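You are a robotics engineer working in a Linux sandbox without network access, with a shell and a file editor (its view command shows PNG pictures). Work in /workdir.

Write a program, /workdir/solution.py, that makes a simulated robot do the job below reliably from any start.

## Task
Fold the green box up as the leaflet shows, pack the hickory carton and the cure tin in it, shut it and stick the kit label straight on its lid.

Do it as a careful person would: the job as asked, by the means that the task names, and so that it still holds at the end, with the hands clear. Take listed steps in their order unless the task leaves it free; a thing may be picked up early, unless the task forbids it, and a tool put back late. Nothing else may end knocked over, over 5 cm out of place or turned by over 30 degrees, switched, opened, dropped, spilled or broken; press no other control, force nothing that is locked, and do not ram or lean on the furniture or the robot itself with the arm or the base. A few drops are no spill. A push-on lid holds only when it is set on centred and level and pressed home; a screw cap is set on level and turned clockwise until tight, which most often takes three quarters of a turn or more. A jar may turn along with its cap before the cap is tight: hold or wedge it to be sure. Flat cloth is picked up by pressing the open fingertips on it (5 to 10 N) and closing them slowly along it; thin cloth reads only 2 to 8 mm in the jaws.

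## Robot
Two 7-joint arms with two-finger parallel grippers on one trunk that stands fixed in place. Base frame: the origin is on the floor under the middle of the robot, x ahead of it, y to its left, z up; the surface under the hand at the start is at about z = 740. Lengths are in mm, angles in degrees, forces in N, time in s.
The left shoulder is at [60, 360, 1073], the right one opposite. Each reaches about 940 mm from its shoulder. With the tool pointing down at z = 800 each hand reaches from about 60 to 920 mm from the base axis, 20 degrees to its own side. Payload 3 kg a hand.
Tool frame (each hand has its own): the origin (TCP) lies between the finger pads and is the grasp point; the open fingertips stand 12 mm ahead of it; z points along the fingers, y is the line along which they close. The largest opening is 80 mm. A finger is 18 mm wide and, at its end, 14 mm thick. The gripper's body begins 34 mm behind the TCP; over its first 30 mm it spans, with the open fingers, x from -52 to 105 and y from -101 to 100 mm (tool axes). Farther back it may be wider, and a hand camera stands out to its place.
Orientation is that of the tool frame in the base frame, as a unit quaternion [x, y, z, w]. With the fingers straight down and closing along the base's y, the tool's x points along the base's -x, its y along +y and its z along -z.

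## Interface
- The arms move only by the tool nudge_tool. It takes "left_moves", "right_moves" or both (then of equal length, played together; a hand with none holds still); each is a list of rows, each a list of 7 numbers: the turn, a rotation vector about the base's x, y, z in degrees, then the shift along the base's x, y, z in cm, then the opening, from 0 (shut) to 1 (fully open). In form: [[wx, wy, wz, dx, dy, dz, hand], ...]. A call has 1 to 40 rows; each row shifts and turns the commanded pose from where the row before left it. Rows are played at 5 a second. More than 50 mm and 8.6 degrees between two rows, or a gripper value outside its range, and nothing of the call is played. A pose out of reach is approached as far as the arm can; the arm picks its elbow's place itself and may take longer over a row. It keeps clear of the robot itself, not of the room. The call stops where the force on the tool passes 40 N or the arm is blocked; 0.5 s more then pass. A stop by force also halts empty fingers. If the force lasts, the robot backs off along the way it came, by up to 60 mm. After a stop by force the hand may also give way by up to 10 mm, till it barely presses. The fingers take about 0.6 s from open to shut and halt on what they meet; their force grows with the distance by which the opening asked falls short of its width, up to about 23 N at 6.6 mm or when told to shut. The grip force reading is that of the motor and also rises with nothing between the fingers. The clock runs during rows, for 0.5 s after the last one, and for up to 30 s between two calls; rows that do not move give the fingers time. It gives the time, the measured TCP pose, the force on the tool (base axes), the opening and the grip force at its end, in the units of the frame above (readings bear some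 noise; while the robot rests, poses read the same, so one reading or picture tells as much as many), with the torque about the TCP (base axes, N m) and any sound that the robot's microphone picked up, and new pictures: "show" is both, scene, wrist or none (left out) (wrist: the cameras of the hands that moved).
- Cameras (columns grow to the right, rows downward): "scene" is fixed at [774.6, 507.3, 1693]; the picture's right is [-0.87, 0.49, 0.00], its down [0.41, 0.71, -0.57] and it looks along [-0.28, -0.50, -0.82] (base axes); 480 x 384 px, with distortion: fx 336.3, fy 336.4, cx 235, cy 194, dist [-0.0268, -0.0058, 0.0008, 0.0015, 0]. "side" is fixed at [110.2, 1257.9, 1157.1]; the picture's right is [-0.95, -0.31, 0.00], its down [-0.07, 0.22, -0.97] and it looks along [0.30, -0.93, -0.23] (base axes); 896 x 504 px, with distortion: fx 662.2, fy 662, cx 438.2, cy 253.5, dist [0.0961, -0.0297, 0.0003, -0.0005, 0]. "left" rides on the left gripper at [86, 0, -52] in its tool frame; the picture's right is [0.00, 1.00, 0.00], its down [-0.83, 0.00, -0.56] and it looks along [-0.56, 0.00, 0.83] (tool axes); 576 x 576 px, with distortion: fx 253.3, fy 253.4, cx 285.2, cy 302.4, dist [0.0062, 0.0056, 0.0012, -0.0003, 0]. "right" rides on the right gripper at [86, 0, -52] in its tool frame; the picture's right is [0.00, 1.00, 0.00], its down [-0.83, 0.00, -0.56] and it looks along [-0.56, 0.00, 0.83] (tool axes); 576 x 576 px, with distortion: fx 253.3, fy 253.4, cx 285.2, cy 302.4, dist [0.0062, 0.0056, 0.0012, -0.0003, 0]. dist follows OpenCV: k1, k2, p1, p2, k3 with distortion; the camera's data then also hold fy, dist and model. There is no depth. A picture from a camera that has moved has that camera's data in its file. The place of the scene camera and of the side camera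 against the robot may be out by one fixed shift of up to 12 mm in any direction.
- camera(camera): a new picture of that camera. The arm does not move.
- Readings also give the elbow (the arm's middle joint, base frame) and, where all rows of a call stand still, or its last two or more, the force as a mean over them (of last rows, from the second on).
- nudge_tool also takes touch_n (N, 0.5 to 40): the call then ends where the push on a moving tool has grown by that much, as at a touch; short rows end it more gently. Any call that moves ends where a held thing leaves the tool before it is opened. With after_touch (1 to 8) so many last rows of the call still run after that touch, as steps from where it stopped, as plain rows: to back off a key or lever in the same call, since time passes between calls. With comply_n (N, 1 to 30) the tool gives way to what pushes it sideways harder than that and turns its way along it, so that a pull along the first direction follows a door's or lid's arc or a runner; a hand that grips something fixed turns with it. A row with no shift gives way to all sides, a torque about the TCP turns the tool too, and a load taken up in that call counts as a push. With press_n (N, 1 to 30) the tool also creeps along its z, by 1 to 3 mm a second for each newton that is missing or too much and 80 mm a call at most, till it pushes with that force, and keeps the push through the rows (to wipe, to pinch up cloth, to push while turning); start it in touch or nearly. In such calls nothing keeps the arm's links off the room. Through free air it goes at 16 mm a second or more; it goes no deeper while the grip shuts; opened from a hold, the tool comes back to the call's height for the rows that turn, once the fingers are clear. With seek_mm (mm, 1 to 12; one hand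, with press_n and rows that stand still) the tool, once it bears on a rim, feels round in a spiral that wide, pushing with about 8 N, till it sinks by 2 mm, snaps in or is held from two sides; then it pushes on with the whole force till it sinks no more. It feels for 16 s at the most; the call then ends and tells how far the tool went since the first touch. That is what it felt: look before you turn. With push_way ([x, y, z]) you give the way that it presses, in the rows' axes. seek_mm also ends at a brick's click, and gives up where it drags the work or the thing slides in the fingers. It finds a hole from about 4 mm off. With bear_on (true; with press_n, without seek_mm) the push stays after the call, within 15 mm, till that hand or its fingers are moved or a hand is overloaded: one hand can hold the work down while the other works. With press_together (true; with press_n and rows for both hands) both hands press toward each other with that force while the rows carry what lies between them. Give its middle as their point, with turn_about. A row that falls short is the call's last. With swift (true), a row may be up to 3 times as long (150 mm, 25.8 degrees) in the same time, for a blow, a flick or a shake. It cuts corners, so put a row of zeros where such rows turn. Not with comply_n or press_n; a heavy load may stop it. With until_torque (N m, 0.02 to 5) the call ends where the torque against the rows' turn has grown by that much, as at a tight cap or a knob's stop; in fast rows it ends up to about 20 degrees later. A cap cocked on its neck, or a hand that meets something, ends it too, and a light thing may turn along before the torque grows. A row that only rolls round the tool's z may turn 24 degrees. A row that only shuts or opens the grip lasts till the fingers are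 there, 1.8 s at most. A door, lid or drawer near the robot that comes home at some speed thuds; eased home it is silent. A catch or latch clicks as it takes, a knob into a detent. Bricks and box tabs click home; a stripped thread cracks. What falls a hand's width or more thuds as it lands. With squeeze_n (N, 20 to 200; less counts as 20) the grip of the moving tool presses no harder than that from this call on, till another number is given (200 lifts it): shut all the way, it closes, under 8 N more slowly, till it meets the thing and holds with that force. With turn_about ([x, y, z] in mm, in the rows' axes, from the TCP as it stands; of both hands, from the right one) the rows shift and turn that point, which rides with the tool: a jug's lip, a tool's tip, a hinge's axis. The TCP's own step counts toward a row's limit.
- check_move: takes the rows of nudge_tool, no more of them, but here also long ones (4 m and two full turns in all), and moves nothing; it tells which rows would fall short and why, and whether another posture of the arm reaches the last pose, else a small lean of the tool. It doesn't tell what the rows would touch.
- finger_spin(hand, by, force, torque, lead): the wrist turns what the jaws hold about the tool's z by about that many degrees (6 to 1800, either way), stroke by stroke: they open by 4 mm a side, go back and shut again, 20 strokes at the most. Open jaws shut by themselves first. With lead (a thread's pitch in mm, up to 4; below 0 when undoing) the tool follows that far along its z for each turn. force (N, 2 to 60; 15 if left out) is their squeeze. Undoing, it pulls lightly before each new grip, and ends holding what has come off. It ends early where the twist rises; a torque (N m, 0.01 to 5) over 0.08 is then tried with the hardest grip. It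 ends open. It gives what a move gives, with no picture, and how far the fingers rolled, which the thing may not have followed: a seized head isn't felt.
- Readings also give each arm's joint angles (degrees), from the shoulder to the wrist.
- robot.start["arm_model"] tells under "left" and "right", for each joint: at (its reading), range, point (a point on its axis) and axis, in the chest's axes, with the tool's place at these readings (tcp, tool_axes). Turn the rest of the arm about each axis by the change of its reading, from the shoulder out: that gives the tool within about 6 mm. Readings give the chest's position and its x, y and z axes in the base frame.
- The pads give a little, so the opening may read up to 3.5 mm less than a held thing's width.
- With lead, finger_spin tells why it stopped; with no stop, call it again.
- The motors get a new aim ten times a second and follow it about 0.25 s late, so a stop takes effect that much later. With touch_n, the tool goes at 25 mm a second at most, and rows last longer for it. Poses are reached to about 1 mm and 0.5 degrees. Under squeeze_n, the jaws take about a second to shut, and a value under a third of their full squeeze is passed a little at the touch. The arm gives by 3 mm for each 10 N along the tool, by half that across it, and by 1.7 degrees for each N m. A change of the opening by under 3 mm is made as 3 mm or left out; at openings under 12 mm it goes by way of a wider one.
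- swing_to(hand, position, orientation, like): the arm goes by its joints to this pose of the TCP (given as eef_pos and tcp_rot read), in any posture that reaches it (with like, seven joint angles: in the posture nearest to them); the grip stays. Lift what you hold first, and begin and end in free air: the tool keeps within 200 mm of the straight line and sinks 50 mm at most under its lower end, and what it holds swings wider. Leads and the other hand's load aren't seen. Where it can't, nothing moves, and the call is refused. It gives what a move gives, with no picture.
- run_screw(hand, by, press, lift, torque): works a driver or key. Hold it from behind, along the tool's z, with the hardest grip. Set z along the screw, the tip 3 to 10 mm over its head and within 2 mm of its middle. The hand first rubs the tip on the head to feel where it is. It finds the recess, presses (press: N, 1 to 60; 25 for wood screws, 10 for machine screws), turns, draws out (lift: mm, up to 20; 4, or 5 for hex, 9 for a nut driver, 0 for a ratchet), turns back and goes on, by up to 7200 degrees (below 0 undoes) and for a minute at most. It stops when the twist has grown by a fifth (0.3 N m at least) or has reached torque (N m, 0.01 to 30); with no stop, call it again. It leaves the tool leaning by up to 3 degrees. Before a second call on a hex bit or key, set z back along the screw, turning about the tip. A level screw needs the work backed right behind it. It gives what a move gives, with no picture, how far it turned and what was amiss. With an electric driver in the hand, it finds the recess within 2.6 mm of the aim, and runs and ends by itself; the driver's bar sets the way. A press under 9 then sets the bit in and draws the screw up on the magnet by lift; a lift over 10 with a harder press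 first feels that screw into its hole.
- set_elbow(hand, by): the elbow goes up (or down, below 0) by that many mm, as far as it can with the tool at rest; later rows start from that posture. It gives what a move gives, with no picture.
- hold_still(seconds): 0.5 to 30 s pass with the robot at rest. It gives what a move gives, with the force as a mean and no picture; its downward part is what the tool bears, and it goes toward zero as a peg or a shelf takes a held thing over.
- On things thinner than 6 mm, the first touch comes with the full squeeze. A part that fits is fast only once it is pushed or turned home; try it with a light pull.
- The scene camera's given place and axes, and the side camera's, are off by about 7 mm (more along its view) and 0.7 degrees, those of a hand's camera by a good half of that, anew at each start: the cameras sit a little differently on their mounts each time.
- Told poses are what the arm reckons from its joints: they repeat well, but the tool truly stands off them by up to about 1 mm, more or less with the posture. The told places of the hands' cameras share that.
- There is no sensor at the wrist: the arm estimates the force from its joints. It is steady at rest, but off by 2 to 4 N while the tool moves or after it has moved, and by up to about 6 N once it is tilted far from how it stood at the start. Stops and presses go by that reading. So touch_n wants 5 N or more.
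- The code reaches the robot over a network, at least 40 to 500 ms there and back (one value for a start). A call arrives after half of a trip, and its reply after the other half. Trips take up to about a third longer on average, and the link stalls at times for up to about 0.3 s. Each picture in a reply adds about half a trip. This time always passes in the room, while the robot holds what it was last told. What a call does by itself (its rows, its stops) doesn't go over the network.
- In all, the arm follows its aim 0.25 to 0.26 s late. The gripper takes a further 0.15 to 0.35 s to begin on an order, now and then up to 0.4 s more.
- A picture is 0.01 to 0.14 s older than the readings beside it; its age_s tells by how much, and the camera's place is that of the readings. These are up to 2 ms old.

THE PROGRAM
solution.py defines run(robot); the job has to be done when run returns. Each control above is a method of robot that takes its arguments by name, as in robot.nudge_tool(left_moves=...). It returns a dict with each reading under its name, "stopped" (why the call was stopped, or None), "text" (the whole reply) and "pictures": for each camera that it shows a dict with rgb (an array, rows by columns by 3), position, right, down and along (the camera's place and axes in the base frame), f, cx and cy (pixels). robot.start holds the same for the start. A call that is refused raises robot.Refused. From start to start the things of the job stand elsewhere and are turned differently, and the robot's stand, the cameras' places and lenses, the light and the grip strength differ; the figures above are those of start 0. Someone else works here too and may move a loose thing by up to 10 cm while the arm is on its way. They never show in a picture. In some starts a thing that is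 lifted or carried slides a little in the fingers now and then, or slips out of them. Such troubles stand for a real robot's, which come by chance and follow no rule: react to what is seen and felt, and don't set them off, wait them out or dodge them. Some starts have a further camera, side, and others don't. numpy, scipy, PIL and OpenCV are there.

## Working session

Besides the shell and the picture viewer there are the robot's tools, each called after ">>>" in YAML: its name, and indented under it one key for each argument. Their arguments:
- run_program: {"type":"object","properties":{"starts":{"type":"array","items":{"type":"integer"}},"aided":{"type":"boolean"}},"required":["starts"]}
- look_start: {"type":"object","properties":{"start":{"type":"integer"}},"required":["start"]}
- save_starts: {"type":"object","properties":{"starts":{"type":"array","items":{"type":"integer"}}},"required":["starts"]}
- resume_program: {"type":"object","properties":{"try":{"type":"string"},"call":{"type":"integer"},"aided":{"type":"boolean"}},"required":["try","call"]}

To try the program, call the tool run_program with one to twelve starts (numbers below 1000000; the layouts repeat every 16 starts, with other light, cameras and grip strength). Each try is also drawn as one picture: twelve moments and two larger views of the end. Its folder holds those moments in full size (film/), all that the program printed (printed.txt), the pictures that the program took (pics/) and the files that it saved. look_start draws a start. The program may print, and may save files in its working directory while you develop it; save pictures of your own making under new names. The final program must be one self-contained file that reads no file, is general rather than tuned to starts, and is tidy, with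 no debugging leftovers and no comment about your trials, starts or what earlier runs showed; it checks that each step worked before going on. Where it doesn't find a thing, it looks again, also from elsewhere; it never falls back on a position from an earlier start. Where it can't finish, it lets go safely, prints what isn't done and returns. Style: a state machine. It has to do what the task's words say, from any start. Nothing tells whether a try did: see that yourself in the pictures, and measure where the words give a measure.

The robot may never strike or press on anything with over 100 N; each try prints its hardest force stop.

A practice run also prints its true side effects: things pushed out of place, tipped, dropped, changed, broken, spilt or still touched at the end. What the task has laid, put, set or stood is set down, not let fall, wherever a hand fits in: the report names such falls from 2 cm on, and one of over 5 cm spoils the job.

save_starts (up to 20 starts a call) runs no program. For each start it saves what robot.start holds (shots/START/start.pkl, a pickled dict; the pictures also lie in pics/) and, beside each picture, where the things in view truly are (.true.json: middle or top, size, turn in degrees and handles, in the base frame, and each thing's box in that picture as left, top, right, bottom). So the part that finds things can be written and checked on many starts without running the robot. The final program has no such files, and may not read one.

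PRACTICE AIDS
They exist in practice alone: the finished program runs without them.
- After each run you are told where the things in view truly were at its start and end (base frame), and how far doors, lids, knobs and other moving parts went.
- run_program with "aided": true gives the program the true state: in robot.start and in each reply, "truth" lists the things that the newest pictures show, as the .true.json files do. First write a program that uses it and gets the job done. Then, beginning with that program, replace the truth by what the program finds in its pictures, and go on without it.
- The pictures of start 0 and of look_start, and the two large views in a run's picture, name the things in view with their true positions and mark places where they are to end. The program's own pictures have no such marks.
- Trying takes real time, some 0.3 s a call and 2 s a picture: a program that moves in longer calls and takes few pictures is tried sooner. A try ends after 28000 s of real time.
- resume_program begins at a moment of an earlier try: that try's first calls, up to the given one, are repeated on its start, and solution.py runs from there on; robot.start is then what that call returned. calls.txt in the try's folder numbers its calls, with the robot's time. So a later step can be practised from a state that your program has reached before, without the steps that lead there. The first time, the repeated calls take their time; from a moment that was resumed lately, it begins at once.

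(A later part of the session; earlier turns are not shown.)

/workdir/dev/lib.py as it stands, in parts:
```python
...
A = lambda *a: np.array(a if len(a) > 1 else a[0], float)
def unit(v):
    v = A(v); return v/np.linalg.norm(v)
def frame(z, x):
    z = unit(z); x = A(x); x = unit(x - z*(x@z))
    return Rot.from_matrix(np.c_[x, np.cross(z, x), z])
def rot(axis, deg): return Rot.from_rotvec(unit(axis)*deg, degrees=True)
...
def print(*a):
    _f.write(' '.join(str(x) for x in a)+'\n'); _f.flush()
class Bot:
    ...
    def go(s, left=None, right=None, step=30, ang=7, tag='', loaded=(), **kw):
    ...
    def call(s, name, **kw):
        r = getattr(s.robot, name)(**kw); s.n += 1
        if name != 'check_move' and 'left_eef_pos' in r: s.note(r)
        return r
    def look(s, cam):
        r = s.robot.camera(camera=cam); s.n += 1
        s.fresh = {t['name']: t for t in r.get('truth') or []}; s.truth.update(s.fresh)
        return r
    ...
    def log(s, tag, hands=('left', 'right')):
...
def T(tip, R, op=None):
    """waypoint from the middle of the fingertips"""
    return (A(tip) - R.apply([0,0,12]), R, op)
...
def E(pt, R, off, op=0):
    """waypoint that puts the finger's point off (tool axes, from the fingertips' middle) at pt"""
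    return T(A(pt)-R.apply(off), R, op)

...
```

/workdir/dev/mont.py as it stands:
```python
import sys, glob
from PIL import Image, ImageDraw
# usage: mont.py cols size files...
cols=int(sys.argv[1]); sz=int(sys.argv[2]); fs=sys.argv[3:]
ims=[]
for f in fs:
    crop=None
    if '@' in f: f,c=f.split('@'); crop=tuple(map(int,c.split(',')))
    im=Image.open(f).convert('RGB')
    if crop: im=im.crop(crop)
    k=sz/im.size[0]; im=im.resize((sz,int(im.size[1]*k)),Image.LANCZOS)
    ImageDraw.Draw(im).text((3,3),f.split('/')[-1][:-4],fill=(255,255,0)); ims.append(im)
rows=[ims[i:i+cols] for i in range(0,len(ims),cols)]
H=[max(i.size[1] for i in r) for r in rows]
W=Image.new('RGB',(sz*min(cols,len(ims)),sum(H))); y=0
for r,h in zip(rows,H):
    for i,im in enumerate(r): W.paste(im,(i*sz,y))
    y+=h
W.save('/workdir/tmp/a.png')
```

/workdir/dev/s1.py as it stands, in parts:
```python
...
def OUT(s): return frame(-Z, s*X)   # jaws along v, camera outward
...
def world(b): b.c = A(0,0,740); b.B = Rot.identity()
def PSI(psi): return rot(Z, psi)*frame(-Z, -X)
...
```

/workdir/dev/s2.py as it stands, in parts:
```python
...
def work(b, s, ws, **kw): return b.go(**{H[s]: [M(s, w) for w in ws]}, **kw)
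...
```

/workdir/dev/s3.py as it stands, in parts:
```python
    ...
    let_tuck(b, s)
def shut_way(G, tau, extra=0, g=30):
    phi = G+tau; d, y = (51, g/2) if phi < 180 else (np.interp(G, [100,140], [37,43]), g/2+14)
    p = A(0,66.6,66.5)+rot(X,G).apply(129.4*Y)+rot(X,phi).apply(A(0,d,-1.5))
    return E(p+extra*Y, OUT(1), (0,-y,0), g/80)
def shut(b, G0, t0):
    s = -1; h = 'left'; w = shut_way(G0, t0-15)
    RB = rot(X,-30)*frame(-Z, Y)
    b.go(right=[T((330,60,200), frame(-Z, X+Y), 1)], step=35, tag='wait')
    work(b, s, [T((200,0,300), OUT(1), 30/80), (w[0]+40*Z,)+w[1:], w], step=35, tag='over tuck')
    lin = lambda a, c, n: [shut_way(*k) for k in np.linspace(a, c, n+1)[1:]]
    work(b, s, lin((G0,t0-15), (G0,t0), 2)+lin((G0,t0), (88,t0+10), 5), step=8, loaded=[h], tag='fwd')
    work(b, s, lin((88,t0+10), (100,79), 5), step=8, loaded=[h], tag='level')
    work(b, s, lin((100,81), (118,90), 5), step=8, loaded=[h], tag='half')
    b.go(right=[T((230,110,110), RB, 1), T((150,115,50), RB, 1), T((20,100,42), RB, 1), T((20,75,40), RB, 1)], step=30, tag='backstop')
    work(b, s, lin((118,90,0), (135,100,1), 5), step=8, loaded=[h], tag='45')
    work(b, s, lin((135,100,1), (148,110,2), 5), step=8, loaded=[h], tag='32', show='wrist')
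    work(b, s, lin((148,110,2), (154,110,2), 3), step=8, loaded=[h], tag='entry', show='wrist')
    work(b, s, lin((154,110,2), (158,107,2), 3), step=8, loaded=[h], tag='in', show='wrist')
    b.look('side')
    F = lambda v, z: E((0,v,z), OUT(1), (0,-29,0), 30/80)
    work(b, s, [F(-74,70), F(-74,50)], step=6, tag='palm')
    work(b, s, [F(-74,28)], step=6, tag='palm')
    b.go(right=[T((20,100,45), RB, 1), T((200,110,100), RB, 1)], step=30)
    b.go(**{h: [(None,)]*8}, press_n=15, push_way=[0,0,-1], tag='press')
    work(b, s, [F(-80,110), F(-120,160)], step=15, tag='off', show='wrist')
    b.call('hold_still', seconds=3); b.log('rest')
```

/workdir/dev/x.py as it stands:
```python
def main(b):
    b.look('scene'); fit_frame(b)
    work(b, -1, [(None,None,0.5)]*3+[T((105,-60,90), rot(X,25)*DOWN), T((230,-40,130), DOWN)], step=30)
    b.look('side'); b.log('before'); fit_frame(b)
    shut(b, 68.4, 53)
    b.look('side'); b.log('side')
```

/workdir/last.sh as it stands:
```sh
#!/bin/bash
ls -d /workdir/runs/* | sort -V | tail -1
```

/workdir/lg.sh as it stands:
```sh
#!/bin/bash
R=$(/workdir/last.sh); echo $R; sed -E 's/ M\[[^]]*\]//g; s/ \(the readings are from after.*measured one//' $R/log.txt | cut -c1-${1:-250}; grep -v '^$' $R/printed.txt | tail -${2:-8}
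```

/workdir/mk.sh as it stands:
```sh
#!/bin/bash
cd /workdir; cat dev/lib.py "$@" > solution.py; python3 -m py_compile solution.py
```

```bash
cd /workdir && ./lg.sh 260; ls $(./last.sh)/pics
```

```text
/workdir/runs/065_start13
frame [489.0 50.0 740.0] [-0.0 -0.0 -90.0]
#3 before t=564 | l[-230.0 -38.9 129.4] F[1.1 1.6 2.5] g39.6 | r[71.8 35.9 261.2] F[-1.7 1.8 1.9] g48.0 ## lid=-23 tuck=53 LFe=90 LBe=90 LO=90 RO=90 LT=89 RT=89 LI=90 Lw=92 Rw=90 box[0 -1 1] y-90 t0
frame [488.0 50.0 740.0] [-0.0 -0.0 -90.0]
#4 wait t=567 | r[330.3 59.8 199.6] F[-0.6 0.8 -0.3] g80.0 ## F=89 B=91 lid=-23 LFe=90 LBe=90 LO=90 LT=89 LI=90 Lw=92 Rw=90 box[0 0 1] y-90 t0
#5 over tuck t=572 | l[0.7 85.2 236.6] F[2.3 1.6 2.3] g29.6 ## B=91 lid=-23 tuck=53 LBe=90 RO=90 LT=89 RT=89 LI=90 Lw=92 Rw=90 box[0 0 1] y-90 t0
#6 fwd t=576 | l[0.3 11.9 222.9] F[3.1 1.9 0.3] g29.6 ## F=89 B=91 lid=-3 tuck=62 LO=90 RO=90 LT=89 RT=89 LI=90 Lw=92 Rw=90 box[0 0 1] y-90 t0
#7 level t=578 | l[0.0 -22.1 197.4] F[1.8 1.1 1.5] g29.6 ## F=89 B=91 lid=8 tuck=79 LFe=90 RO=90 LT=89 RT=89 LI=90 Lw=92 Rw=90 box[0 0 1] y-90 t0
#8 half t=581 | l[-0.2 -59.8 164.7] F[1.7 -0.4 3.8] g29.6 ## F=89 lid=29 tuck=86 LFe=90 LO=90 RO=90 LT=89 RT=89 LI=90 Lw=92 Rw=90 box[0 1 1] y-90 t0
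#9 backstop t=587 | r[20.0 83.6 40.5] F[-1.4 -1.4 -1.0] g80.0 STOP: short || right hand out of reach, approached as far as the arm can: row 18 (row 18: the arm would meet the other arm; short by 8.0 mm and 0.0 degrees) ## F=89 B=91 lid=30 tuck=83 LBe=90 RO=90 
abort stopped
299_scene.json
299_scene.png
301_side.json
301_side.png
```

```bash
cd /workdir && python3 - <<'E'
s=open('dev/s3.py').read()
s=s.replace("RB = rot(X,-30)*frame(-Z, Y)","RB = rot(Y,20)*rot(X,-32)*frame(-Z, Y)")
s=s.replace("T((230,110,110), RB, 1), T((150,115,50), RB, 1), T((20,100,42), RB, 1), T((20,75,40), RB, 1)]","T((190,105,130), RB, 1), T((100,105,70), RB, 1), T((20,100,42), RB, 1), T((20,75,42), RB, 1)]")
s=s.replace("T((20,100,45), RB, 1), T((200,110,100), RB, 1)]","T((20,100,45), RB, 1), T((190,105,130), RB, 1)]")
open('dev/s3.py','w').write(s)
E
./mk.sh dev/s1.py dev/s2.py dev/s3.py dev/x.py
```

```text
(no output)
```

>>> resume_program:
  try: "059_start13"
  call: 230
  aided: true

```text
start 13: the program ran to its end; ended at 597 s after 15 calls; force stops 1, the hardest at 49 N; side effects: ck box back is still touched; ck box flap is still touched; picture: runs/066_start13/film.png
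truly, at the start (base frame, mm): green box middle [557.0, 101.0, 741.0], turned -84.0 degrees; hickory carton middle [721.0, 413.0, 750.0], turned -80.0 degrees; green box inside top [561.0, 101.0, 743.0], turned -84.0 degrees; cure tin middle [501.0, 439.0, 750.0], turned 119.0 degrees; kit label middle [673.0, -256.0, 815.0], turned -63.0 degrees; green box right wall top middle [577.0, -75.0, 741.0], turned to 0.0 degrees (shut 90.0, open 0.0); green box right inner wall middle [581.0, -110.0, 741.0], turned to 0.0 degrees (shut 90.0, open 0.0); green box right outer wall middle [573.0, -40.0, 741.0], turned to 0.0 degrees (shut 90.0, open 0.0); green box right front ear middle [475.0, -44.0, 741.0], turned to -0.0 degrees (shut 90.0, open 0.0); green box right back ear middle [669.0, -23.0, 741.0], turned to 0.0 degrees (shut 90.0, open 0.0); label feeder middle [697.0, -245.0, 777.0], turned -63.0 degrees; green box front wall middle [459.0, 90.0, 741.0], turned to 0.0 degrees (shut 90.0, open 0.0); green box back wall middle [656.0, 111.0, 741.0], turned to -0.0 degrees (shut 90.0, open 0.0); green box left inner wall middle [534.0, 311.0, 741.0], turned to 0.0 degrees (shut 90.0, open 0.0); green box right lid wing middle [767.0, 2.0, 741.0], turned to 0.0 degrees (shut 90.0, open 0.0); green box left wall top middle [538.0, 276.0, 741.0], turned to 0.0 degrees (shut 90.0, open 0.0)
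truly, at the end (base frame, mm): green box middle [490.0, 49.0, 741.0], turned -90.0 degrees; cure tin middle [513.0, 582.0, 750.0], turned 91.0 degrees; kit label middle [673.0, -256.0, 815.0], turned -63.0 degrees; green box back wall middle [556.0, 49.0, 774.0], turned to 91.2 degrees (shut 90.0, open 0.0); green box tuck flap middle [426.0, 49.0, 834.0], turned to 92.1 degrees (shut 90.0, open 0.0); green box front wall middle [423.0, 49.0, 774.0], turned to 89.3 degrees (shut 90.0, open 0.0); green box lid middle [496.0, 49.0, 834.0], turned to 64.2 degrees (shut 90.0, open 0.0); green box right lid wing middle [485.0, -48.0, 812.0], turned to 89.5 degrees (shut 90.0, open 0.0); green box right wall top middle [490.0, -56.0, 807.0], turned to 89.3 degrees (shut 90.0, open 0.0); green box right outer wall middle [490.0, -60.0, 774.0], turned to 89.6 degrees (shut 90.0, open 0.0); green box left front ear middle [453.0, 154.0, 773.0], turned to 89.6 degrees (shut 90.0, open 0.0); green box left lid wing middle [485.0, 145.0, 812.0], turned to 92.4 degrees (shut 90.0, open 0.0); green box left wall top middle [490.0, 154.0, 807.0], turned to 89.0 degrees (shut 90.0, open 0.0); green box left inner wall middle [490.0, 150.0, 775.0], turned to 90.3 degrees (shut 90.0, open 0.0); green box left outer wall middle [490.0, 157.0, 774.0], turned to 89.6 degrees (shut 90.0, open 0.0); label feeder middle [697.0, -245.0, 777.0], turned -63.0 degrees
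truly, parts that move: green box right wall top turns from 90 (shut) to 0 (open) degrees: 0 at the start, 0 to 89.4 on the way, 89.3 at the end; green box right inner wall turns from 90 (shut) to 0 (open) degrees: 0 at the start, 0 to 90 on the way, 90 at the end; green box right outer wall turns from 90 (shut) to 0 (open) degrees: 0 at the start, 0 to 89.6 on the way, 89.6 at the end; green box right front ear turns from 90 (shut) to 0 (open) degrees: -0 at the start, -0 to -0 on the way, -0 at the end; green box right back ear turns from 90 (shut) to 0 (open) degrees: 0 at the start, 0 to 0 on the way, 0 at the end; green box front wall turns from 90 (shut) to 0 (open) degrees: 0 at the start, 0 to 90.7 on the way, 89.3 at the end; green box back wall turns from 90 (shut) to 0 (open) degrees: -0 at the start, -0 to 91.2 on the way, 91.2 at the end; green box left inner wall turns from 90 (shut) to 0 (open) degrees: 0 at the start, 0 to 90.4 on the way, 90.3 at the end
```

```bash
cd /workdir && ./lg.sh 260 | tail -n +8; ls $(./last.sh)/pics
```

```text
#7 level t=578 | l[0.0 -22.6 197.0] F[1.3 1.3 2.2] g29.6 ## F=89 B=91 lid=9 tuck=79 LFe=90 RO=90 LT=89 RT=89 LI=90 Lw=92 Rw=90 box[0 0 1] y-90 t0
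#8 half t=582 | l[-0.1 -59.8 164.5] F[1.1 -0.7 4.2] g29.4 ## F=89 lid=29 tuck=86 LFe=90 LO=90 RO=90 LT=89 RT=89 LI=90 Lw=92 Rw=90 box[0 1 1] y-90 t0
#9 backstop t=586 | r[19.6 75.8 42.1] F[-0.5 -0.2 -1.7] g80.0 ## F=89 B=91 lid=28 tuck=87 LBe=90 RO=90 LT=89 RT=89 LI=90 Lw=92 Rw=90 box[0 1 1] y-90 t0
#10 45 t=589 | l[0.3 -79.9 125.2] F[1.4 -0.6 5.0] g29.2 ## F=89 B=91 lid=46 tuck=98 LBe=90 RO=90 LT=89 RT=89 LI=90 Lw=92 Rw=90 box[1 1 1] y-90 t0
#11 32 t=591 | l[0.5 -84.4 95.5] F[0.8 -8.2 7.6] g27.6 ## F=89 B=91 lid=60 tuck=102 LFe=90 LBe=90 RO=90 RT=89 RI=90 Lw=92 Rw=90 box[1 3 2] y-91 t0
#12 entry t=592 | l[1.5 -86.3 87.4] F[-1.6 -10.5 19.2] g27.2 ## F=90 B=90 lid=64 tuck=99 LFe=90 LBe=90 RO=90 LT=89 RT=89 Lw=92 Rw=90 box[2 3 1] y-90 t0
#13 in t=594 | l[1.8 -89.4 77.4] F[0.1 -8.4 14.7] g26.8 ## F=91 B=90 lid=64 tuck=99 LFe=90 LBe=90 RO=90 LT=89 RT=89 Lw=92 Rw=90 box[2 4 1] y-90 t0
#15 palm t=597 | l[1.8 -99.3 75.8] F[1.9 -0.7 2.5] g29.2 STOP: stopped in row 6 (left hand): the force on the tool passed its limit at 49 N ## F=89 B=91 lid=64 tuck=92 LFe=90 LBe=90 RO=90 LT=89 RT=89 Lw=92 Rw=90 box[1 2 1] y-90 t0
abort stopped
299_scene.json
299_scene.png
301_side.json
301_side.png
309_left.json
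309_left.png
311_left.json
311_left.png
312_left.json
312_left.png
313_side.json
313_side.png
```

```bash
cd /workdir && d=runs/066_start13/pics; python3 dev/mont.py 4 480 $d/309_left.png $d/311_left.png $d/312_left.png $d/313_side.png@300,230,450,380
```

```text
(no output)
```

View /workdir/tmp/a.png

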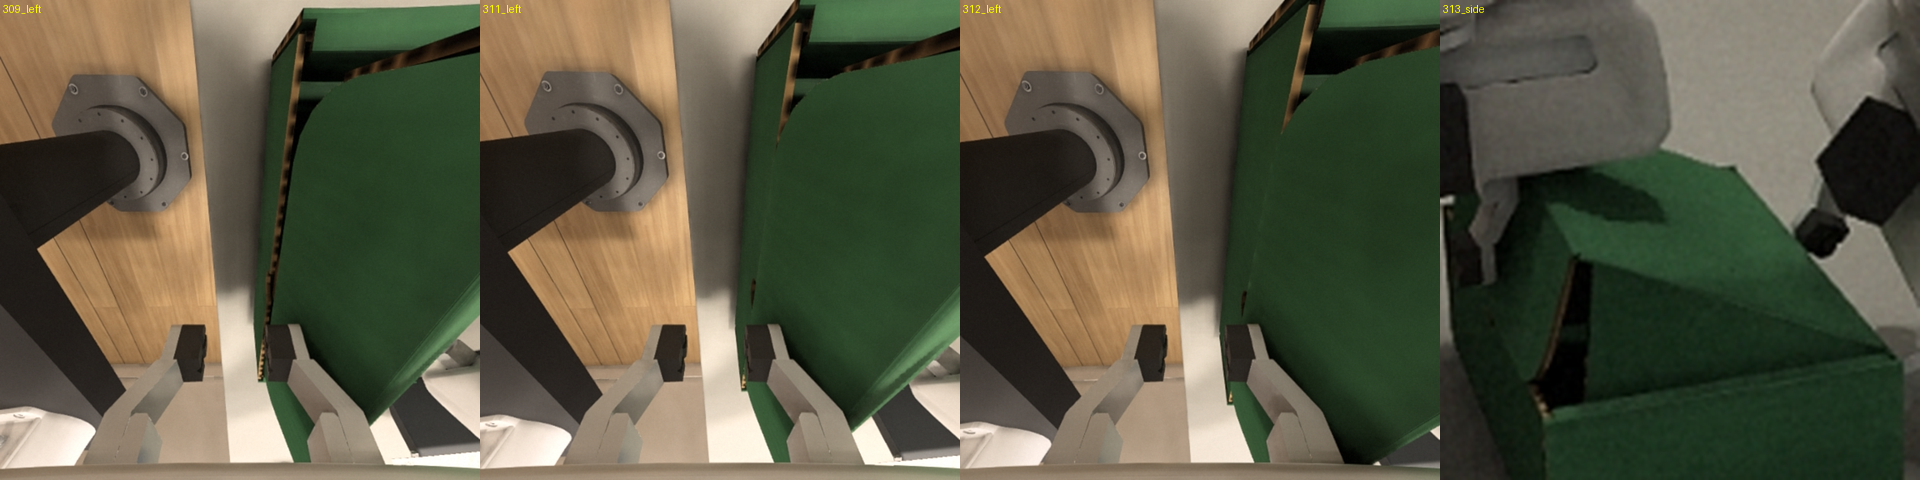

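```bash
cd /workdir && python3 - <<'E'
s=open('dev/s3.py').read()
i=s.index('def shut_way')
s=s[:i]+'''def shut_way(G, tau, g=None, d=35, side=1):
    phi = G+tau; c = A(0,66.6,66.5)+rot(X,G).apply(129.4*Y)
    p1 = c+rot(X,phi).apply(A(0,d,-1.5)); p2 = c+rot(X,G).apply(A(0,-d,-1.5))
    R = rot(X, max(-20, G+tau/2-180))*OUT(1)
    if g is None: g = np.linalg.norm(p2-p1)
    if phi < 160: return E(c+rot(X,phi).apply(A(0,d+14,-1.5)), R, (0,g/2+14,0), g/80)
    if side < 0: return E(p2, R, (0,-g/2,0), g/80)
    return E(p1, R, (0,g/2,0), g/80)
def shut(b, G0, t0):
    s = -1; h = 'left'; w = shut_way(G0, t0-15, 70)
    b.go(right=[T((330,60,200), frame(-Z, X+Y), 1)], step=35, tag='wait')
    work(b, s, [T((200,0,300), OUT(1), 70/80), (w[0]+40*Z,)+w[1:], w], step=35, tag='over tuck')
    lin = lambda a, c, n: [shut_way(*k) for k in np.linspace(a, c, n+1)[1:]]
    work(b, s, lin((G0,t0-15,70), (G0,t0,70), 2)+lin((G0,t0,70), (88,t0+10,70), 5), step=8, loaded=[h], tag='fwd')
    work(b, s, lin((88,t0+10,70), (100,79,64), 5), step=8, loaded=[h], tag='level')
    work(b, s, lin((100,79,64), (116,90,51.6), 5), step=8, loaded=[h], tag='half', show='wrist')
    work(b, s, lin((116,90), (122,102), 4), step=8, loaded=[h], tag='sq1')
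    work(b, s, lin((122,102), (130,115), 4), step=8, loaded=[h], tag='sq2', show='wrist')
    work(b, s, lin((130,115), (148,115), 5), step=8, loaded=[h], tag='32')
    work(b, s, lin((148,115), (157,115), 3), step=8, loaded=[h], tag='entry', show='wrist')
    b.look('side')
    F = lambda G, g, l: E(A(0,66.6,66.5)+rot(X,G).apply(A(0,94,-1.5)), rot(X,l)*OUT(1), (0,-g/2,0), g/80)
    work(b, s, [F(157,50,32), F(158,60,30), F(160,70,27), F(162,80,24)], step=8, loaded=[h], tag='open')
    work(b, s, [F(G,80,l) for G, l in ((168,20),(174,16),(179,12))], step=6, loaded=[h], tag='down')
    b.go(**{h: [(None,)]*8}, press_n=12, push_way=[0,0,-1], tag='press', show='wrist')
    work(b, s, [T((0,-75,120), OUT(1)), T((0,-100,200), OUT(1))], step=15, tag='off', show='wrist')
    b.call('hold_still', seconds=3); b.log('rest')
'''
open('dev/s3.py','w').write(s)
E
./mk.sh dev/s1.py dev/s2.py dev/s3.py dev/x.py
```

```text
(no output)
```

>>> resume_program:
  try: "059_start13"
  call: 230
  aided: true

```text
start 13: the program ran to its end; ended at 604 s after 19 calls; force stops 0; side effects: none; picture: runs/067_start13/film.png
truly, at the start (base frame, mm): green box middle [557.0, 101.0, 741.0], turned -84.0 degrees; hickory carton middle [721.0, 413.0, 750.0], turned -80.0 degrees; green box inside top [561.0, 101.0, 743.0], turned -84.0 degrees; cure tin middle [501.0, 439.0, 750.0], turned 119.0 degrees; kit label middle [673.0, -256.0, 815.0], turned -63.0 degrees; green box right wall top middle [577.0, -75.0, 741.0], turned to 0.0 degrees (shut 90.0, open 0.0); green box right inner wall middle [581.0, -110.0, 741.0], turned to 0.0 degrees (shut 90.0, open 0.0); green box right outer wall middle [573.0, -40.0, 741.0], turned to 0.0 degrees (shut 90.0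, open 0.0); green box right front ear middle [475.0, -44.0, 741.0], turned to -0.0 degrees (shut 90.0, open 0.0); green box right back ear middle [669.0, -23.0, 741.0], turned to 0.0 degrees (shut 90.0, open 0.0); label feeder middle [697.0, -245.0, 777.0], turned -63.0 degrees; green box front wall middle [459.0, 90.0, 741.0], turned to 0.0 degrees (shut 90.0, open 0.0); green box back wall middle [656.0, 111.0, 741.0], turned to -0.0 degrees (shut 90.0, open 0.0); green box left inner wall middle [534.0, 311.0, 741.0], turned to 0.0 degrees (shut 90.0, open 0.0); green box right lid wing middle [767.0, 2.0, 741.0], turned to 0.0 degrees (shut 90.0, open 0.0); green box left wall top middle [538.0, 276.0, 741.0], turned to 0.0 degrees (shut 90.0, open 0.0)
truly, at the end (base frame, mm): green box middle [504.0, 52.0, 741.0], turned -87.0 degrees; hickory carton middle [507.0, 12.0, 753.0], turned 4.0 degrees; cure tin middle [513.0, 582.0, 750.0], turned 91.0 degrees; kit label middle [673.0, -256.0, 815.0], turned -63.0 degrees; green box tuck flap middle [436.0, 48.0, 880.0], turned to 42.1 degrees (shut 90.0, open 0.0); green box lid middle [517.0, 53.0, 845.0], turned to 52.5 degrees (shut 90.0, open 0.0); green box front wall middle [438.0, 48.0, 774.0], turned to 91.0 degrees (shut 90.0, open 0.0); green box left lid wing middle [495.0, 148.0, 826.0], turned to 92.4 degrees (shut 90.0, open 0.0); green box right lid wing middle [507.0, -45.0, 826.0], turned to 89.5 degrees (shut 90.0, open 0.0); green box left wall top middle [498.0, 157.0, 807.0], turned to 89.1 degrees (shut 90.0, open 0.0); green box right wall top middle [510.0, -53.0, 807.0], turned to 89.4 degrees (shut 90.0, open 0.0); green box left inner wall middle [498.0, 153.0, 775.0], turned to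 90.3 degrees (shut 90.0, open 0.0); green box left outer wall middle [497.0, 160.0, 774.0], turned to 89.6 degrees (shut 90.0, open 0.0); label feeder middle [697.0, -245.0, 777.0], turned -63.0 degrees; green box right outer wall middle [510.0, -56.0, 774.0], turned to 89.6 degrees (shut 90.0, open 0.0); green box back wall middle [569.0, 56.0, 774.0], turned to 91.2 degrees (shut 90.0, open 0.0)
truly, parts that move: green box right wall top turns from 90 (shut) to 0 (open) degrees: 0 at the start, 0 to 89.4 on the way, 89.4 at the end; green box right inner wall turns from 90 (shut) to 0 (open) degrees: 0 at the start, 0 to 0 on the way, 0 at the end; green box right outer wall turns from 90 (shut) to 0 (open) degrees: 0 at the start, 0 to 89.6 on the way, 89.6 at the end; green box right front ear turns from 90 (shut) to 0 (open) degrees: -0 at the start, -0 to -0 on the way, -0 at the end; green box right back ear turns from 90 (shut) to 0 (open) degrees: 0 at the start, 0 to 0 on the way, 0 at the end; green box front wall turns from 90 (shut) to 0 (open) degrees: 0 at the start, 0 to 91.2 on the way, 91 at the end; green box back wall turns from 90 (shut) to 0 (open) degrees: -0 at the start, -0 to 91.2 on the way, 91.2 at the end; green box left inner wall turns from 90 (shut) to 0 (open) degrees: 0 at the start, 0 to 90.4 on the way, 90.3 at the end
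```

```bash
cd /workdir && ./lg.sh 260 | tail -n +5; ls $(./last.sh)/pics
```

```text
#4 wait t=567 | r[330.1 59.8 200.1] F[-0.1 0.6 0.3] g80.0 ## F=89 B=91 lid=-23 LFe=90 LBe=90 LO=90 LT=89 LI=90 Lw=92 Rw=90 box[0 0 1] y-90 t0
#5 over tuck t=572 | l[0.9 146.9 217.9] F[2.1 1.9 3.1] g69.6 ## B=91 lid=-23 tuck=53 LBe=90 RO=90 LT=89 RT=89 LI=90 Lw=92 Rw=90 box[0 0 1] y-90 t0
#6 fwd t=576 | l[-0.1 74.6 204.5] F[2.9 3.3 -0.4] g69.6 ## B=91 lid=-6 tuck=66 LBe=90 LO=90 RO=90 LT=89 RT=89 LI=90 Lw=92 Rw=90 box[0 -5 1] y-90 t0
#7 level t=578 | l[0.3 38.4 186.0] F[3.1 1.1 2.9] g64.0 ## F=89 B=91 lid=6 tuck=82 LBe=90 RO=90 LT=89 RT=89 LI=90 Lw=92 Rw=90 box[0 -5 1] y-90 t0
#8 half t=582 | l[0.4 1.5 161.5] F[-0.0 -0.4 4.3] g52.2 ## F=89 B=91 lid=23 tuck=94 LO=90 RO=90 LT=89 RT=89 LI=90 Lw=92 Rw=90 box[0 -5 1] y-90 t0
#9 sq1 t=583 | l[0.0 -5.6 151.6] F[1.1 -0.5 5.4] g46.4 ## F=89 B=91 lid=33 tuck=95 LO=90 RO=90 LT=89 RT=89 LI=90 Lw=92 Rw=90 box[-1 5 1] y-90 t0
#10 sq2 t=585 | l[0.3 -12.3 138.2] F[0.9 0.5 4.3] g39.8 ## F=89 B=91 lid=46 tuck=86 LFe=90 RO=90 LT=89 RT=89 LI=90 Lw=92 Rw=90 box[-1 20 1] y-90 t0
#11 32 t=587 | l[0.3 -31.2 109.9] F[2.7 0.3 4.0] g38.8 ## F=89 lid=63 tuck=74 LFe=90 LO=90 RO=90 LT=89 RT=89 LI=90 Lw=92 Rw=90 box[-1 24 1] y-90 t0
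#12 entry t=589 | l[0.4 -36.8 93.8] F[0.7 0.1 2.5] g39.0 ## F=89 lid=71 tuck=69 LFe=90 LO=90 RO=90 LT=89 RT=89 LI=90 Lw=92 Rw=90 box[0 26 1] y-90 t0
#14 open t=591 | l[0.6 -59.7 81.4] F[1.3 1.1 1.9] g79.6 ## F=89 lid=74 tuck=54 LFe=90 LO=90 RO=90 LT=89 RT=89 LI=90 Lw=92 Rw=90 box[-2 18 1] y-87 t0
#15 down t=593 | l[-0.1 -66.4 63.1] F[0.7 -0.2 5.4] g80.0 ## F=91 lid=87 tuck=46 LFe=90 LO=90 RO=90 LT=89 RT=89 LI=90 Lw=92 Rw=90 box[-2 17 1] y-87 t0
#16 press t=596 | l[0.1 -66.4 62.2] F[-1.0 -1.9 12.0] g80.0 ## F=91 lid=87 tuck=42 LFe=90 LO=90 RO=90 LT=89 RT=89 LI=90 Lw=92 Rw=90 box[-2 17 1] y-87 t0
#17 off t=599 | l[-0.1 -100.7 195.8] F[3.3 1.4 0.7] g79.6 ## F=91 lid=52 tuck=42 LFe=90 LO=90 LT=89 RT=89 LI=90 Lw=92 Rw=90 box[-2 16 1] y-87 t0
#18 rest t=603 | l[0.3 -100.9 195.8] F[3.2 1.3 1.1] g79.6 | r[330.2 59.9 199.8] F[-0.4 0.2 -0.1] g80.0 ## F=91 lid=52 tuck=42 LFe=90 LO=90 LT=89 RT=89 LI=90 Lw=92 Rw=90 box[-2 16 1] y-87 t0
#19 side t=603 | l[0.3 -100.9 195.8] F[3.2 1.3 1.1] g79.6 | r[330.2 59.9 199.8] F[-0.4 0.2 -0.1] g80.0 ## F=91 lid=52 tuck=42 LFe=90 LO=90 LT=89 RT=89 LI=90 Lw=92 Rw=90 box[-2 16 1] y-87 t0
299_scene.json
299_scene.png
301_side.json
301_side.png
306_left.json
306_left.png
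308_left.json
308_left.png
310_left.json
310_left.png
311_side.json
311_side.png
315_left.json
315_left.png
316_left.json
316_left.png
318_side.json
318_side.png
```

```bash
cd /workdir && python3 - <<'E'
s=open('dev/s3.py').read()
i=s.index('def shut_way')
s=s[:i]+'''def shut_way(G, tau, l, g=None, d=35):
    phi = G+tau; c = A(0,66.6,66.5)+rot(X,G).apply(129.4*Y)
    p1 = c+rot(X,phi).apply(A(0,d,-1.5)); R = rot(X, l)*OUT(1)
    if g is None:
        n = rot(X,G).apply(-Z); g = ((c+1.5*n-p1)@n)/(rot(X,l).apply(Y)@n)
    if phi < 179+l: return E(c+rot(X,phi).apply(A(0,d+14,-1.5)), R, (0,g/2+14,0), g/80)
    return E(p1, R, (0,g/2,0), g/80)
def shut(b, G0, t0):
    s = -1; h = 'left'; w = shut_way(G0, t0-15, 0, 70); RB = rot(Y,20)*rot(X,-32)*frame(-Z, Y)
    b.go(right=[T((330,60,200), frame(-Z, X+Y), 1)], step=35, tag='wait')
    work(b, s, [T((200,0,300), OUT(1), 70/80), (w[0]+40*Z,)+w[1:], w], step=35, tag='over tuck')
    lin = lambda a, c, n: [shut_way(*k) for k in np.linspace(a, c, n+1)[1:]]
    work(b, s, lin((G0,t0-15,0,70), (G0,t0,0,70), 2)+lin((G0,t0,0,70), (88,t0+10,0,70), 5), step=8, loaded=[h], tag='fwd')
    work(b, s, lin((88,t0+10,0,70), (100,78,0,70), 5), step=8, loaded=[h], tag='level')
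    work(b, s, lin((100,80,0,70), (122,88,12,70), 5), step=8, loaded=[h], tag='half', show='wrist')
    b.go(right=[T((190,105,130), RB, 1), T((100,105,70), RB, 1), T((20,100,42), RB, 1), T((20,75,42), RB, 1)], step=30, tag='backstop')
    work(b, s, lin((122,88,12,70), (130,95,15,56), 4), step=8, loaded=[h], tag='sq1')
    work(b, s, lin((130,95,15), (140,115,20), 5), step=8, loaded=[h], tag='sq2', show='wrist')
    work(b, s, lin((140,115,20), (149,115,25), 3), step=8, loaded=[h], tag='32')
    work(b, s, lin((149,115,25), (157,115,28), 3), step=8, loaded=[h], tag='entry', show='wrist')
    b.look('side')
    F = lambda G, g, l: E(A(0,66.6,66.5)+rot(X,G).apply(A(0,92,-1.5)), rot(X,l)*OUT(1), (0,-g/2,0), g/80)
    work(b, s, [F(157,50,28), F(158,60,27), F(160,70,25), F(162,80,23)], step=8, loaded=[h], tag='open')
    work(b, s, [F(G,80,l) for G, l in ((168,20),(174,16),(179,12))], step=6, loaded=[h], tag='down')
    b.go(right=[T((20,100,45), RB, 1), T((190,105,130), RB, 1)], step=30)
    b.go(**{h: [(None,)]*8}, press_n=12, push_way=[0,0,-1], tag='press', show='wrist')
    work(b, s, [T((0,-75,120), OUT(1)), T((0,-100,200), OUT(1))], step=15, tag='off', show='wrist')
    b.call('hold_still', seconds=3); b.log('rest')
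'''
open('dev/s3.py','w').write(s)
E
./mk.sh dev/s1.py dev/s2.py dev/s3.py dev/x.py
```

```text
(no output)
```

>>> resume_program:
  try: "059_start13"
  call: 230
  aided: true

```text
start 13: the program ran to its end; ended at 612 s after 21 calls; force stops 0; side effects: none; picture: runs/068_start13/film.png
truly, at the start (base frame, mm): green box middle [557.0, 101.0, 741.0], turned -84.0 degrees; hickory carton middle [721.0, 413.0, 750.0], turned -80.0 degrees; green box inside top [561.0, 101.0, 743.0], turned -84.0 degrees; cure tin middle [501.0, 439.0, 750.0], turned 119.0 degrees; kit label middle [673.0, -256.0, 815.0], turned -63.0 degrees; green box right wall top middle [577.0, -75.0, 741.0], turned to 0.0 degrees (shut 90.0, open 0.0); green box right inner wall middle [581.0, -110.0, 741.0], turned to 0.0 degrees (shut 90.0, open 0.0); green box right outer wall middle [573.0, -40.0, 741.0], turned to 0.0 degrees (shut 90.0, open 0.0); green box right front ear middle [475.0, -44.0, 741.0], turned to -0.0 degrees (shut 90.0, open 0.0); green box right back ear middle [669.0, -23.0, 741.0], turned to 0.0 degrees (shut 90.0, open 0.0); label feeder middle [697.0, -245.0, 777.0], turned -63.0 degrees; green box front wall middle [459.0, 90.0, 741.0], turned to 0.0 degrees (shut 90.0, open 0.0); green box back wall middle [656.0, 111.0, 741.0], turned to -0.0 degrees (shut 90.0, open 0.0); green box left inner wall middle [534.0, 311.0, 741.0], turned to 0.0 degrees (shut 90.0, open 0.0); green box right lid wing middle [767.0, 2.0, 741.0], turned to 0.0 degrees (shut 90.0, open 0.0); green box left wall top middle [538.0, 276.0, 741.0], turned to 0.0 degrees (shut 90.0, open 0.0)
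truly, at the end (base frame, mm): green box middle [475.0, 50.0, 741.0], turned -90.0 degrees; cure tin middle [513.0, 582.0, 750.0], turned 91.0 degrees; kit label middle [673.0, -256.0, 815.0], turned -63.0 degrees; green box tuck flap middle [406.0, 50.0, 873.0], turned to 52.8 degrees (shut 90.0, open 0.0); green box lid middle [487.0, 50.0, 844.0], turned to 53.4 degrees (shut 90.0, open 0.0); green box right lid wing middle [471.0, -47.0, 825.0], turned to 89.5 degrees (shut 90.0, open 0.0); green box right wall top middle [474.0, -55.0, 807.0], turned to 89.3 degrees (shut 90.0, open 0.0); label feeder middle [697.0, -245.0, 777.0], turned -63.0 degrees; green box front wall middle [409.0, 50.0, 774.0], turned to 90.9 degrees (shut 90.0, open 0.0); green box left lid wing middle [472.0, 146.0, 825.0], turned to 92.4 degrees (shut 90.0, open 0.0); green box right outer wall middle [474.0, -59.0, 774.0], turned to 89.6 degrees (shut 90.0, open 0.0); green box left wall top middle [475.0, 155.0, 807.0], turned to 89.1 degrees (shut 90.0, open 0.0); green box left inner wall middle [475.0, 151.0, 775.0], turned to 90.3 degrees (shut 90.0, open 0.0); green box left outer wall middle [475.0, 158.0, 774.0], turned to 89.6 degrees (shut 90.0, open 0.0); green box back wall middle [541.0, 50.0, 774.0], turned to 91.2 degrees (shut 90.0, open 0.0); filter lid middle [607.0, -515.0, 759.0], turned -90.0 degrees
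truly, parts that move: green box right wall top turns from 90 (shut) to 0 (open) degrees: 0 at the start, 0 to 89.4 on the way, 89.3 at the end; green box right inner wall turns from 90 (shut) to 0 (open) degrees: 0 at the start, 0 to 90 on the way, 90 at the end; green box right outer wall turns from 90 (shut) to 0 (open) degrees: 0 at the start, 0 to 89.6 on the way, 89.6 at the end; green box right front ear turns from 90 (shut) to 0 (open) degrees: -0 at the start, -0 to 89.6 on the way, 89.6 at the end; green box right back ear turns from 90 (shut) to 0 (open) degrees: 0 at the start, 0 to 0 on the way, 0 at the end; green box front wall turns from 90 (shut) to 0 (open) degrees: 0 at the start, 0 to 90.9 on the way, 90.9 at the end; green box back wall turns from 90 (shut) to 0 (open) degrees: -0 at the start, -0 to 91.2 on the way, 91.2 at the end; green box left inner wall turns from 90 (shut) to 0 (open) degrees: 0 at the start, 0 to 90.4 on the way, 90.3 at the end
```

```bash
cd /workdir && ./lg.sh 260 | tail -n +5; ls $(./last.sh)/pics
```

```text
#4 wait t=567 | r[330.1 59.8 200.1] F[-0.1 0.6 0.3] g80.0 ## F=89 B=91 lid=-23 LFe=90 LBe=90 LO=90 LT=89 LI=90 Lw=92 Rw=90 box[0 0 1] y-90 t0
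#5 over tuck t=572 | l[0.7 150.5 234.9] F[1.7 1.5 2.4] g69.6 ## B=91 lid=-23 tuck=53 LBe=90 RO=90 LT=89 RT=89 LI=90 Lw=92 Rw=90 box[0 0 1] y-90 t0
#6 fwd t=576 | l[0.4 77.8 221.1] F[2.7 2.3 -0.6] g69.6 ## B=91 lid=-5 tuck=64 LBe=90 RO=90 LT=89 RT=89 LI=90 Lw=92 Rw=90 box[0 -2 2] y-90 t0
#7 level t=579 | l[-0.5 43.7 198.0] F[2.6 1.8 2.7] g69.6 ## F=89 B=91 lid=7 tuck=80 LBe=90 RO=90 LT=89 RT=89 LI=90 Lw=92 Rw=90 box[-1 -2 1] y-90 t0
#8 half t=582 | l[0.3 0.5 168.5] F[1.0 -1.0 3.9] g69.6 ## F=89 B=91 lid=31 tuck=87 LO=90 RO=90 LT=89 RT=89 LI=90 Lw=92 Rw=90 box[0 1 1] y-90 t0
#9 backstop t=588 | r[19.1 75.7 42.7] F[-1.7 0.3 -1.7] g80.0 ## F=89 B=91 lid=30 tuck=87 LBe=90 RO=90 LT=89 RT=89 LI=90 Lw=92 Rw=90 box[0 1 1] y-90 t0
#10 sq1 t=589 | l[-0.1 -15.8 150.2] F[2.3 -1.1 4.6] g56.4 ## F=89 B=91 lid=38 tuck=95 LBe=90 RO=90 LT=89 RT=89 LI=90 Lw=92 Rw=90 box[0 1 1] y-91 t0
#11 sq2 t=591 | l[0.4 -25.8 124.6] F[0.4 -3.5 5.4] g39.2 ## F=89 B=91 lid=49 tuck=112 LBe=90 RO=90 LT=89 RT=89 RI=90 Lw=92 Rw=90 box[1 1 1] y-91 t0
#12 32 t=593 | l[0.4 -32.2 109.2] F[1.4 -3.8 5.3] g40.0 ## F=89 B=91 lid=57 tuck=113 RFe=90 RO=90 LT=89 RT=89 RI=90 Lw=92 Rw=90 box[1 1 1] y-91 t0
#13 entry t=595 | l[0.4 -34.9 93.6] F[1.7 -4.3 3.6] g44.4 ## F=89 B=91 lid=65 tuck=112 RFe=90 RO=90 LT=89 RT=89 RI=90 Lw=92 Rw=90 box[1 1 1] y-91 t0
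#15 open t=597 | l[0.1 -57.4 81.4] F[2.6 2.1 3.6] g80.0 ## F=89 B=91 lid=69 tuck=76 LFe=90 RFe=90 LT=89 RT=89 RI=90 Lw=92 Rw=90 box[1 -5 1] y-90 t0
#16 down t=599 | l[0.7 -64.5 64.1] F[3.3 0.6 7.6] g80.0 ## F=90 B=91 lid=86 tuck=56 LFe=90 RFe=90 LT=89 RT=89 RI=90 Lw=92 Rw=90 box[0 -5 1] y-90 t0
#18 press t=604 | l[0.6 -64.4 62.5] F[3.3 0.7 11.2] g80.0 ## F=91 lid=86 tuck=53 LFe=90 LO=90 RO=90 LT=89 RT=89 LI=90 Lw=92 Rw=90 box[0 -5 1] y-90 t0
#19 off t=607 | l[-0.5 -100.6 195.5] F[1.4 -0.1 0.7] g80.0 ## F=91 lid=53 tuck=53 LFe=90 RO=90 LT=89 RT=89 LI=90 Lw=92 Rw=90 box[0 -13 1] y-90 t0
#20 rest t=611 | l[-0.2 -100.7 195.3] F[1.3 -0.0 0.8] g80.0 | r[189.6 104.7 128.8] F[-0.6 -3.1 0.0] g80.0 ## F=91 lid=53 tuck=53 LFe=90 RO=90 LT=89 RT=89 LI=90 Lw=92 Rw=90 box[0 -13 1] y-90 t0
#21 side t=611 | l[-0.2 -100.7 195.3] F[1.3 -0.0 0.8] g80.0 | r[189.6 104.7 128.8] F[-0.6 -3.1 0.0] g80.0 ## F=91 lid=53 tuck=53 LFe=90 RO=90 LT=89 RT=89 LI=90 Lw=92 Rw=90 box[0 -13 1] y-90 t0
299_scene.json
299_scene.png
301_side.json
301_side.png
306_left.json
306_left.png
310_left.json
310_left.png
312_left.json
312_left.png
313_side.json
313_side.png
317_left.json
317_left.png
318_left.json
318_left.png
320_side.json
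320_side.png
```

```bash
cd /workdir && python3 - <<'E'
s=open('dev/s3.py').read()
s=s.replace("""    b.look('side')
    F = lambda G, g, l: E(A(0,66.6,66.5)+rot(X,G).apply(A(0,92,-1.5))""","""    work(b, s, lin((157,115,28), (164,110,28), 3), step=8, loaded=[h], tag='deep', show='wrist')
    b.look('side')
    F = lambda G, g, l: E(A(0,66.6,66.5)+rot(X,G).apply(A(0,86,-1.5))""")
s=s.replace("[F(157,50,28), F(158,60,27), F(160,70,25), F(162,80,23)]","[F(165,52,28), F(165.5,56,27), F(166,60,26), F(166.5,65,25), F(167,70,24)]")
s=s.replace("[F(G,80,l) for G, l in ((168,20),(174,16),(179,12))]","[F(G,70,l) for G, l in ((171,20),(175,16),(179,12))]")
open('dev/s3.py','w').write(s)
E
./mk.sh dev/s1.py dev/s2.py dev/s3.py dev/x.py
```

```text
(no output)
```

>>> resume_program:
  try: "059_start13"
  call: 230
  aided: true

```text
start 13: the program ran to its end; ended at 614 s after 22 calls; force stops 0; side effects: none; picture: runs/069_start13/film.png
truly, at the start (base frame, mm): green box middle [557.0, 101.0, 741.0], turned -84.0 degrees; hickory carton middle [721.0, 413.0, 750.0], turned -80.0 degrees; green box inside top [561.0, 101.0, 743.0], turned -84.0 degrees; cure tin middle [501.0, 439.0, 750.0], turned 119.0 degrees; kit label middle [673.0, -256.0, 815.0], turned -63.0 degrees; green box right wall top middle [577.0, -75.0, 741.0], turned to 0.0 degrees (shut 90.0, open 0.0); green box right inner wall middle [581.0, -110.0, 741.0], turned to 0.0 degrees (shut 90.0, open 0.0); green box right outer wall middle [573.0, -40.0, 741.0], turned to 0.0 degrees (shut 90.0, open 0.0); green box right front ear middle [475.0, -44.0, 741.0], turned to -0.0 degrees (shut 90.0, open 0.0); green box right back ear middle [669.0, -23.0, 741.0], turned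 to 0.0 degrees (shut 90.0, open 0.0); label feeder middle [697.0, -245.0, 777.0], turned -63.0 degrees; green box front wall middle [459.0, 90.0, 741.0], turned to 0.0 degrees (shut 90.0, open 0.0); green box back wall middle [656.0, 111.0, 741.0], turned to -0.0 degrees (shut 90.0, open 0.0); green box left inner wall middle [534.0, 311.0, 741.0], turned to 0.0 degrees (shut 90.0, open 0.0); green box right lid wing middle [767.0, 2.0, 741.0], turned to 0.0 degrees (shut 90.0, open 0.0); green box left wall top middle [538.0, 276.0, 741.0], turned to 0.0 degrees (shut 90.0, open 0.0)
truly, at the end (base frame, mm): green box middle [485.0, 50.0, 741.0], turned -90.0 degrees; cure tin middle [513.0, 582.0, 750.0], turned 91.0 degrees; kit label middle [673.0, -256.0, 815.0], turned -63.0 degrees; green box right wall top middle [484.0, -56.0, 807.0], turned to 89.4 degrees (shut 90.0, open 0.0); label feeder middle [697.0, -245.0, 777.0], turned -63.0 degrees; green box lid middle [485.0, 50.0, 804.0], turned to 91.0 degrees (shut 90.0, open 0.0); green box right outer wall middle [484.0, -59.0, 774.0], turned to 89.6 degrees (shut 90.0, open 0.0); green box front wall middle [418.0, 50.0, 774.0], turned to 89.3 degrees (shut 90.0, open 0.0); green box right lid wing middle [484.0, -48.0, 780.0], turned to 89.5 degrees (shut 90.0, open 0.0); green box right inner wall middle [484.0, -52.0, 775.0], turned to 90.0 degrees (shut 90.0, open 0.0); green box tuck flap middle [421.0, 50.0, 773.0], turned to 88.7 degrees (shut 90.0, open 0.0); green box left wall top middle [485.0, 155.0, 807.0], turned to 89.1 degrees (shut 90.0, open 0.0); green box left front ear middle [448.0, 155.0, 773.0], turned to 89.6 degrees (shut 90.0, open 0.0); green box left lid wing middle [485.0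, 146.0, 780.0], turned to 92.4 degrees (shut 90.0, open 0.0); green box back wall middle [551.0, 49.0, 774.0], turned to 91.1 degrees (shut 90.0, open 0.0); green box left inner wall middle [485.0, 151.0, 775.0], turned to 90.3 degrees (shut 90.0, open 0.0)
truly, parts that move: green box right wall top turns from 90 (shut) to 0 (open) degrees: 0 at the start, 0 to 89.4 on the way, 89.4 at the end; green box right inner wall turns from 90 (shut) to 0 (open) degrees: 0 at the start, 0 to 90 on the way, 90 at the end; green box right outer wall turns from 90 (shut) to 0 (open) degrees: 0 at the start, 0 to 89.6 on the way, 89.6 at the end; green box right front ear turns from 90 (shut) to 0 (open) degrees: -0 at the start, -0 to 89.6 on the way, 89.6 at the end; green box right back ear turns from 90 (shut) to 0 (open) degrees: 0 at the start, 0 to 0 on the way, 0 at the end; green box front wall turns from 90 (shut) to 0 (open) degrees: 0 at the start, 0 to 89.4 on the way, 89.3 at the end; green box back wall turns from 90 (shut) to 0 (open) degrees: -0 at the start, -0 to 91.2 on the way, 91.1 at the end; green box left inner wall turns from 90 (shut) to 0 (open) degrees: 0 at the start, 0 to 90.4 on the way, 90.3 at the end
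```

```bash
cd /workdir && ./lg.sh 260 | tail -n +11; ls $(./last.sh)/pics | grep png
```

```text
#10 sq1 t=589 | l[-0.1 -15.8 150.5] F[2.0 -1.3 4.8] g56.4 ## F=89 B=91 lid=38 tuck=95 LBe=90 RO=90 LT=89 RT=89 LI=90 Lw=92 Rw=90 box[0 1 1] y-91 t0
#11 sq2 t=591 | l[0.2 -26.1 124.3] F[0.3 -3.4 5.9] g38.4 ## F=89 B=91 lid=49 tuck=113 LBe=90 RO=90 LT=89 RT=89 RI=90 Lw=92 Rw=90 box[1 1 1] y-91 t0
#12 32 t=594 | l[0.3 -31.3 108.1] F[3.3 -0.8 3.7] g33.6 ## F=89 B=91 lid=59 tuck=123 LFe=90 RO=90 LT=89 RT=89 RI=90 Lw=92 Rw=90 box[1 1 1] y-91 t0
#13 entry t=595 | l[0.7 -34.9 93.6] F[0.8 -2.9 4.3] g42.4 ## F=89 B=91 lid=66 tuck=114 RFe=90 RO=90 LT=89 RT=89 RI=90 Lw=92 Rw=90 box[1 1 1] y-91 t0
#14 deep t=597 | l[-0.0 -36.0 80.7] F[2.0 -2.8 4.5] g48.8 ## F=89 B=91 lid=72 tuck=110 LFe=90 RO=90 LT=89 RT=89 RI=90 Lw=92 Rw=90 box[1 1 1] y-91 t0
#16 open t=600 | l[0.2 -49.3 74.4] F[1.1 2.0 2.2] g70.4 ## F=89 B=91 lid=74 tuck=101 LFe=90 RFe=90 LT=89 RT=89 RI=90 Lw=92 Rw=90 box[0 -3 1] y-90 t0
#17 down t=601 | l[0.4 -53.9 63.6] F[1.2 -0.0 6.9] g70.2 ## F=89 B=91 lid=87 tuck=93 LFe=90 RFe=90 LT=89 RT=89 RI=90 Lw=92 Rw=90 box[0 -3 1] y-90 t0
#19 press t=606 | l[0.2 -53.8 57.3] F[-0.5 -1.2 11.9] g70.2 ## F=89 lid=91 tuck=89 LFe=90 RFe=90 LT=89 RT=89 LI=90 RI=90 Lw=92 Rw=90 box[0 -3 1] y-90 t0
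#20 off t=610 | l[-0.4 -100.6 198.2] F[1.6 1.2 -1.1] g70.2 ## F=89 lid=91 tuck=89 LFe=90 RO=90 LT=89 RT=89 RI=90 Lw=92 Rw=90 box[0 -3 1] y-90 t0
#21 rest t=614 | l[-0.3 -100.4 198.0] F[1.6 1.3 -1.2] g70.2 | r[189.9 104.6 129.4] F[-1.1 -2.7 -0.5] g80.0 ## F=89 lid=91 tuck=89 LFe=90 RO=90 LT=89 RT=89 RI=90 Lw=92 Rw=90 box[0 -3 1] y-90 t0
#22 side t=614 | l[-0.3 -100.4 198.0] F[1.6 1.3 -1.2] g70.2 | r[189.9 104.6 129.4] F[-1.1 -2.7 -0.5] g80.0 ## F=89 lid=91 tuck=89 LFe=90 RO=90 LT=89 RT=89 RI=90 Lw=92 Rw=90 box[0 -3 1] y-90 t0
299_scene.png
301_side.png
306_left.png
310_left.png
312_left.png
313_left.png
314_side.png
318_left.png
319_left.png
321_side.png
```

```bash
cd /workdir && cp dev/x.py dev/x_shut.py && cat > dev/x.py <<'E'
def aim(eye, at, up):
    """tool waypoint that puts the hand camera at eye, looking at at"""
    d = unit(A(at)-A(eye)); C = frame(d, up); R = C*rot(Y, 34)
    return (A(eye)-R.apply([86,0,-52]), R, 1)
def main(b):
    b.look('scene'); world(b); t = b.truth['kit label']; print(t); print(b.truth['label feeder'])
    c = A(t['centre'])-b.c; a = rot(Z, t['yaw']).apply(Y)
    b.go(left=[T((450,300,220), PSI(0), 1)], right=[T((520,-200,220), PSI(60), 1)], step=40)
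    b.go(right=[aim(c+A(0,0,170)-a*20, c, a)], step=40, show='wrist', tag='top')
    b.go(right=[aim(c+A(0,0,100)-a*170, c-a*30-20*Z, -Z)], step=40, show='wrist', tag='front')
    b.go(left=[aim((700,200,250), (920,200,130), -Z)], step=40, show='wrist', tag='leaflet')
E
./mk.sh dev/s1.py dev/s2.py dev/s3.py dev/x.py; ls tmp | head -80
```

```text
a.png
b.png
geom.py
k1.py
k2.py
k3.py
k4.py
k5.py
scenes.png
```

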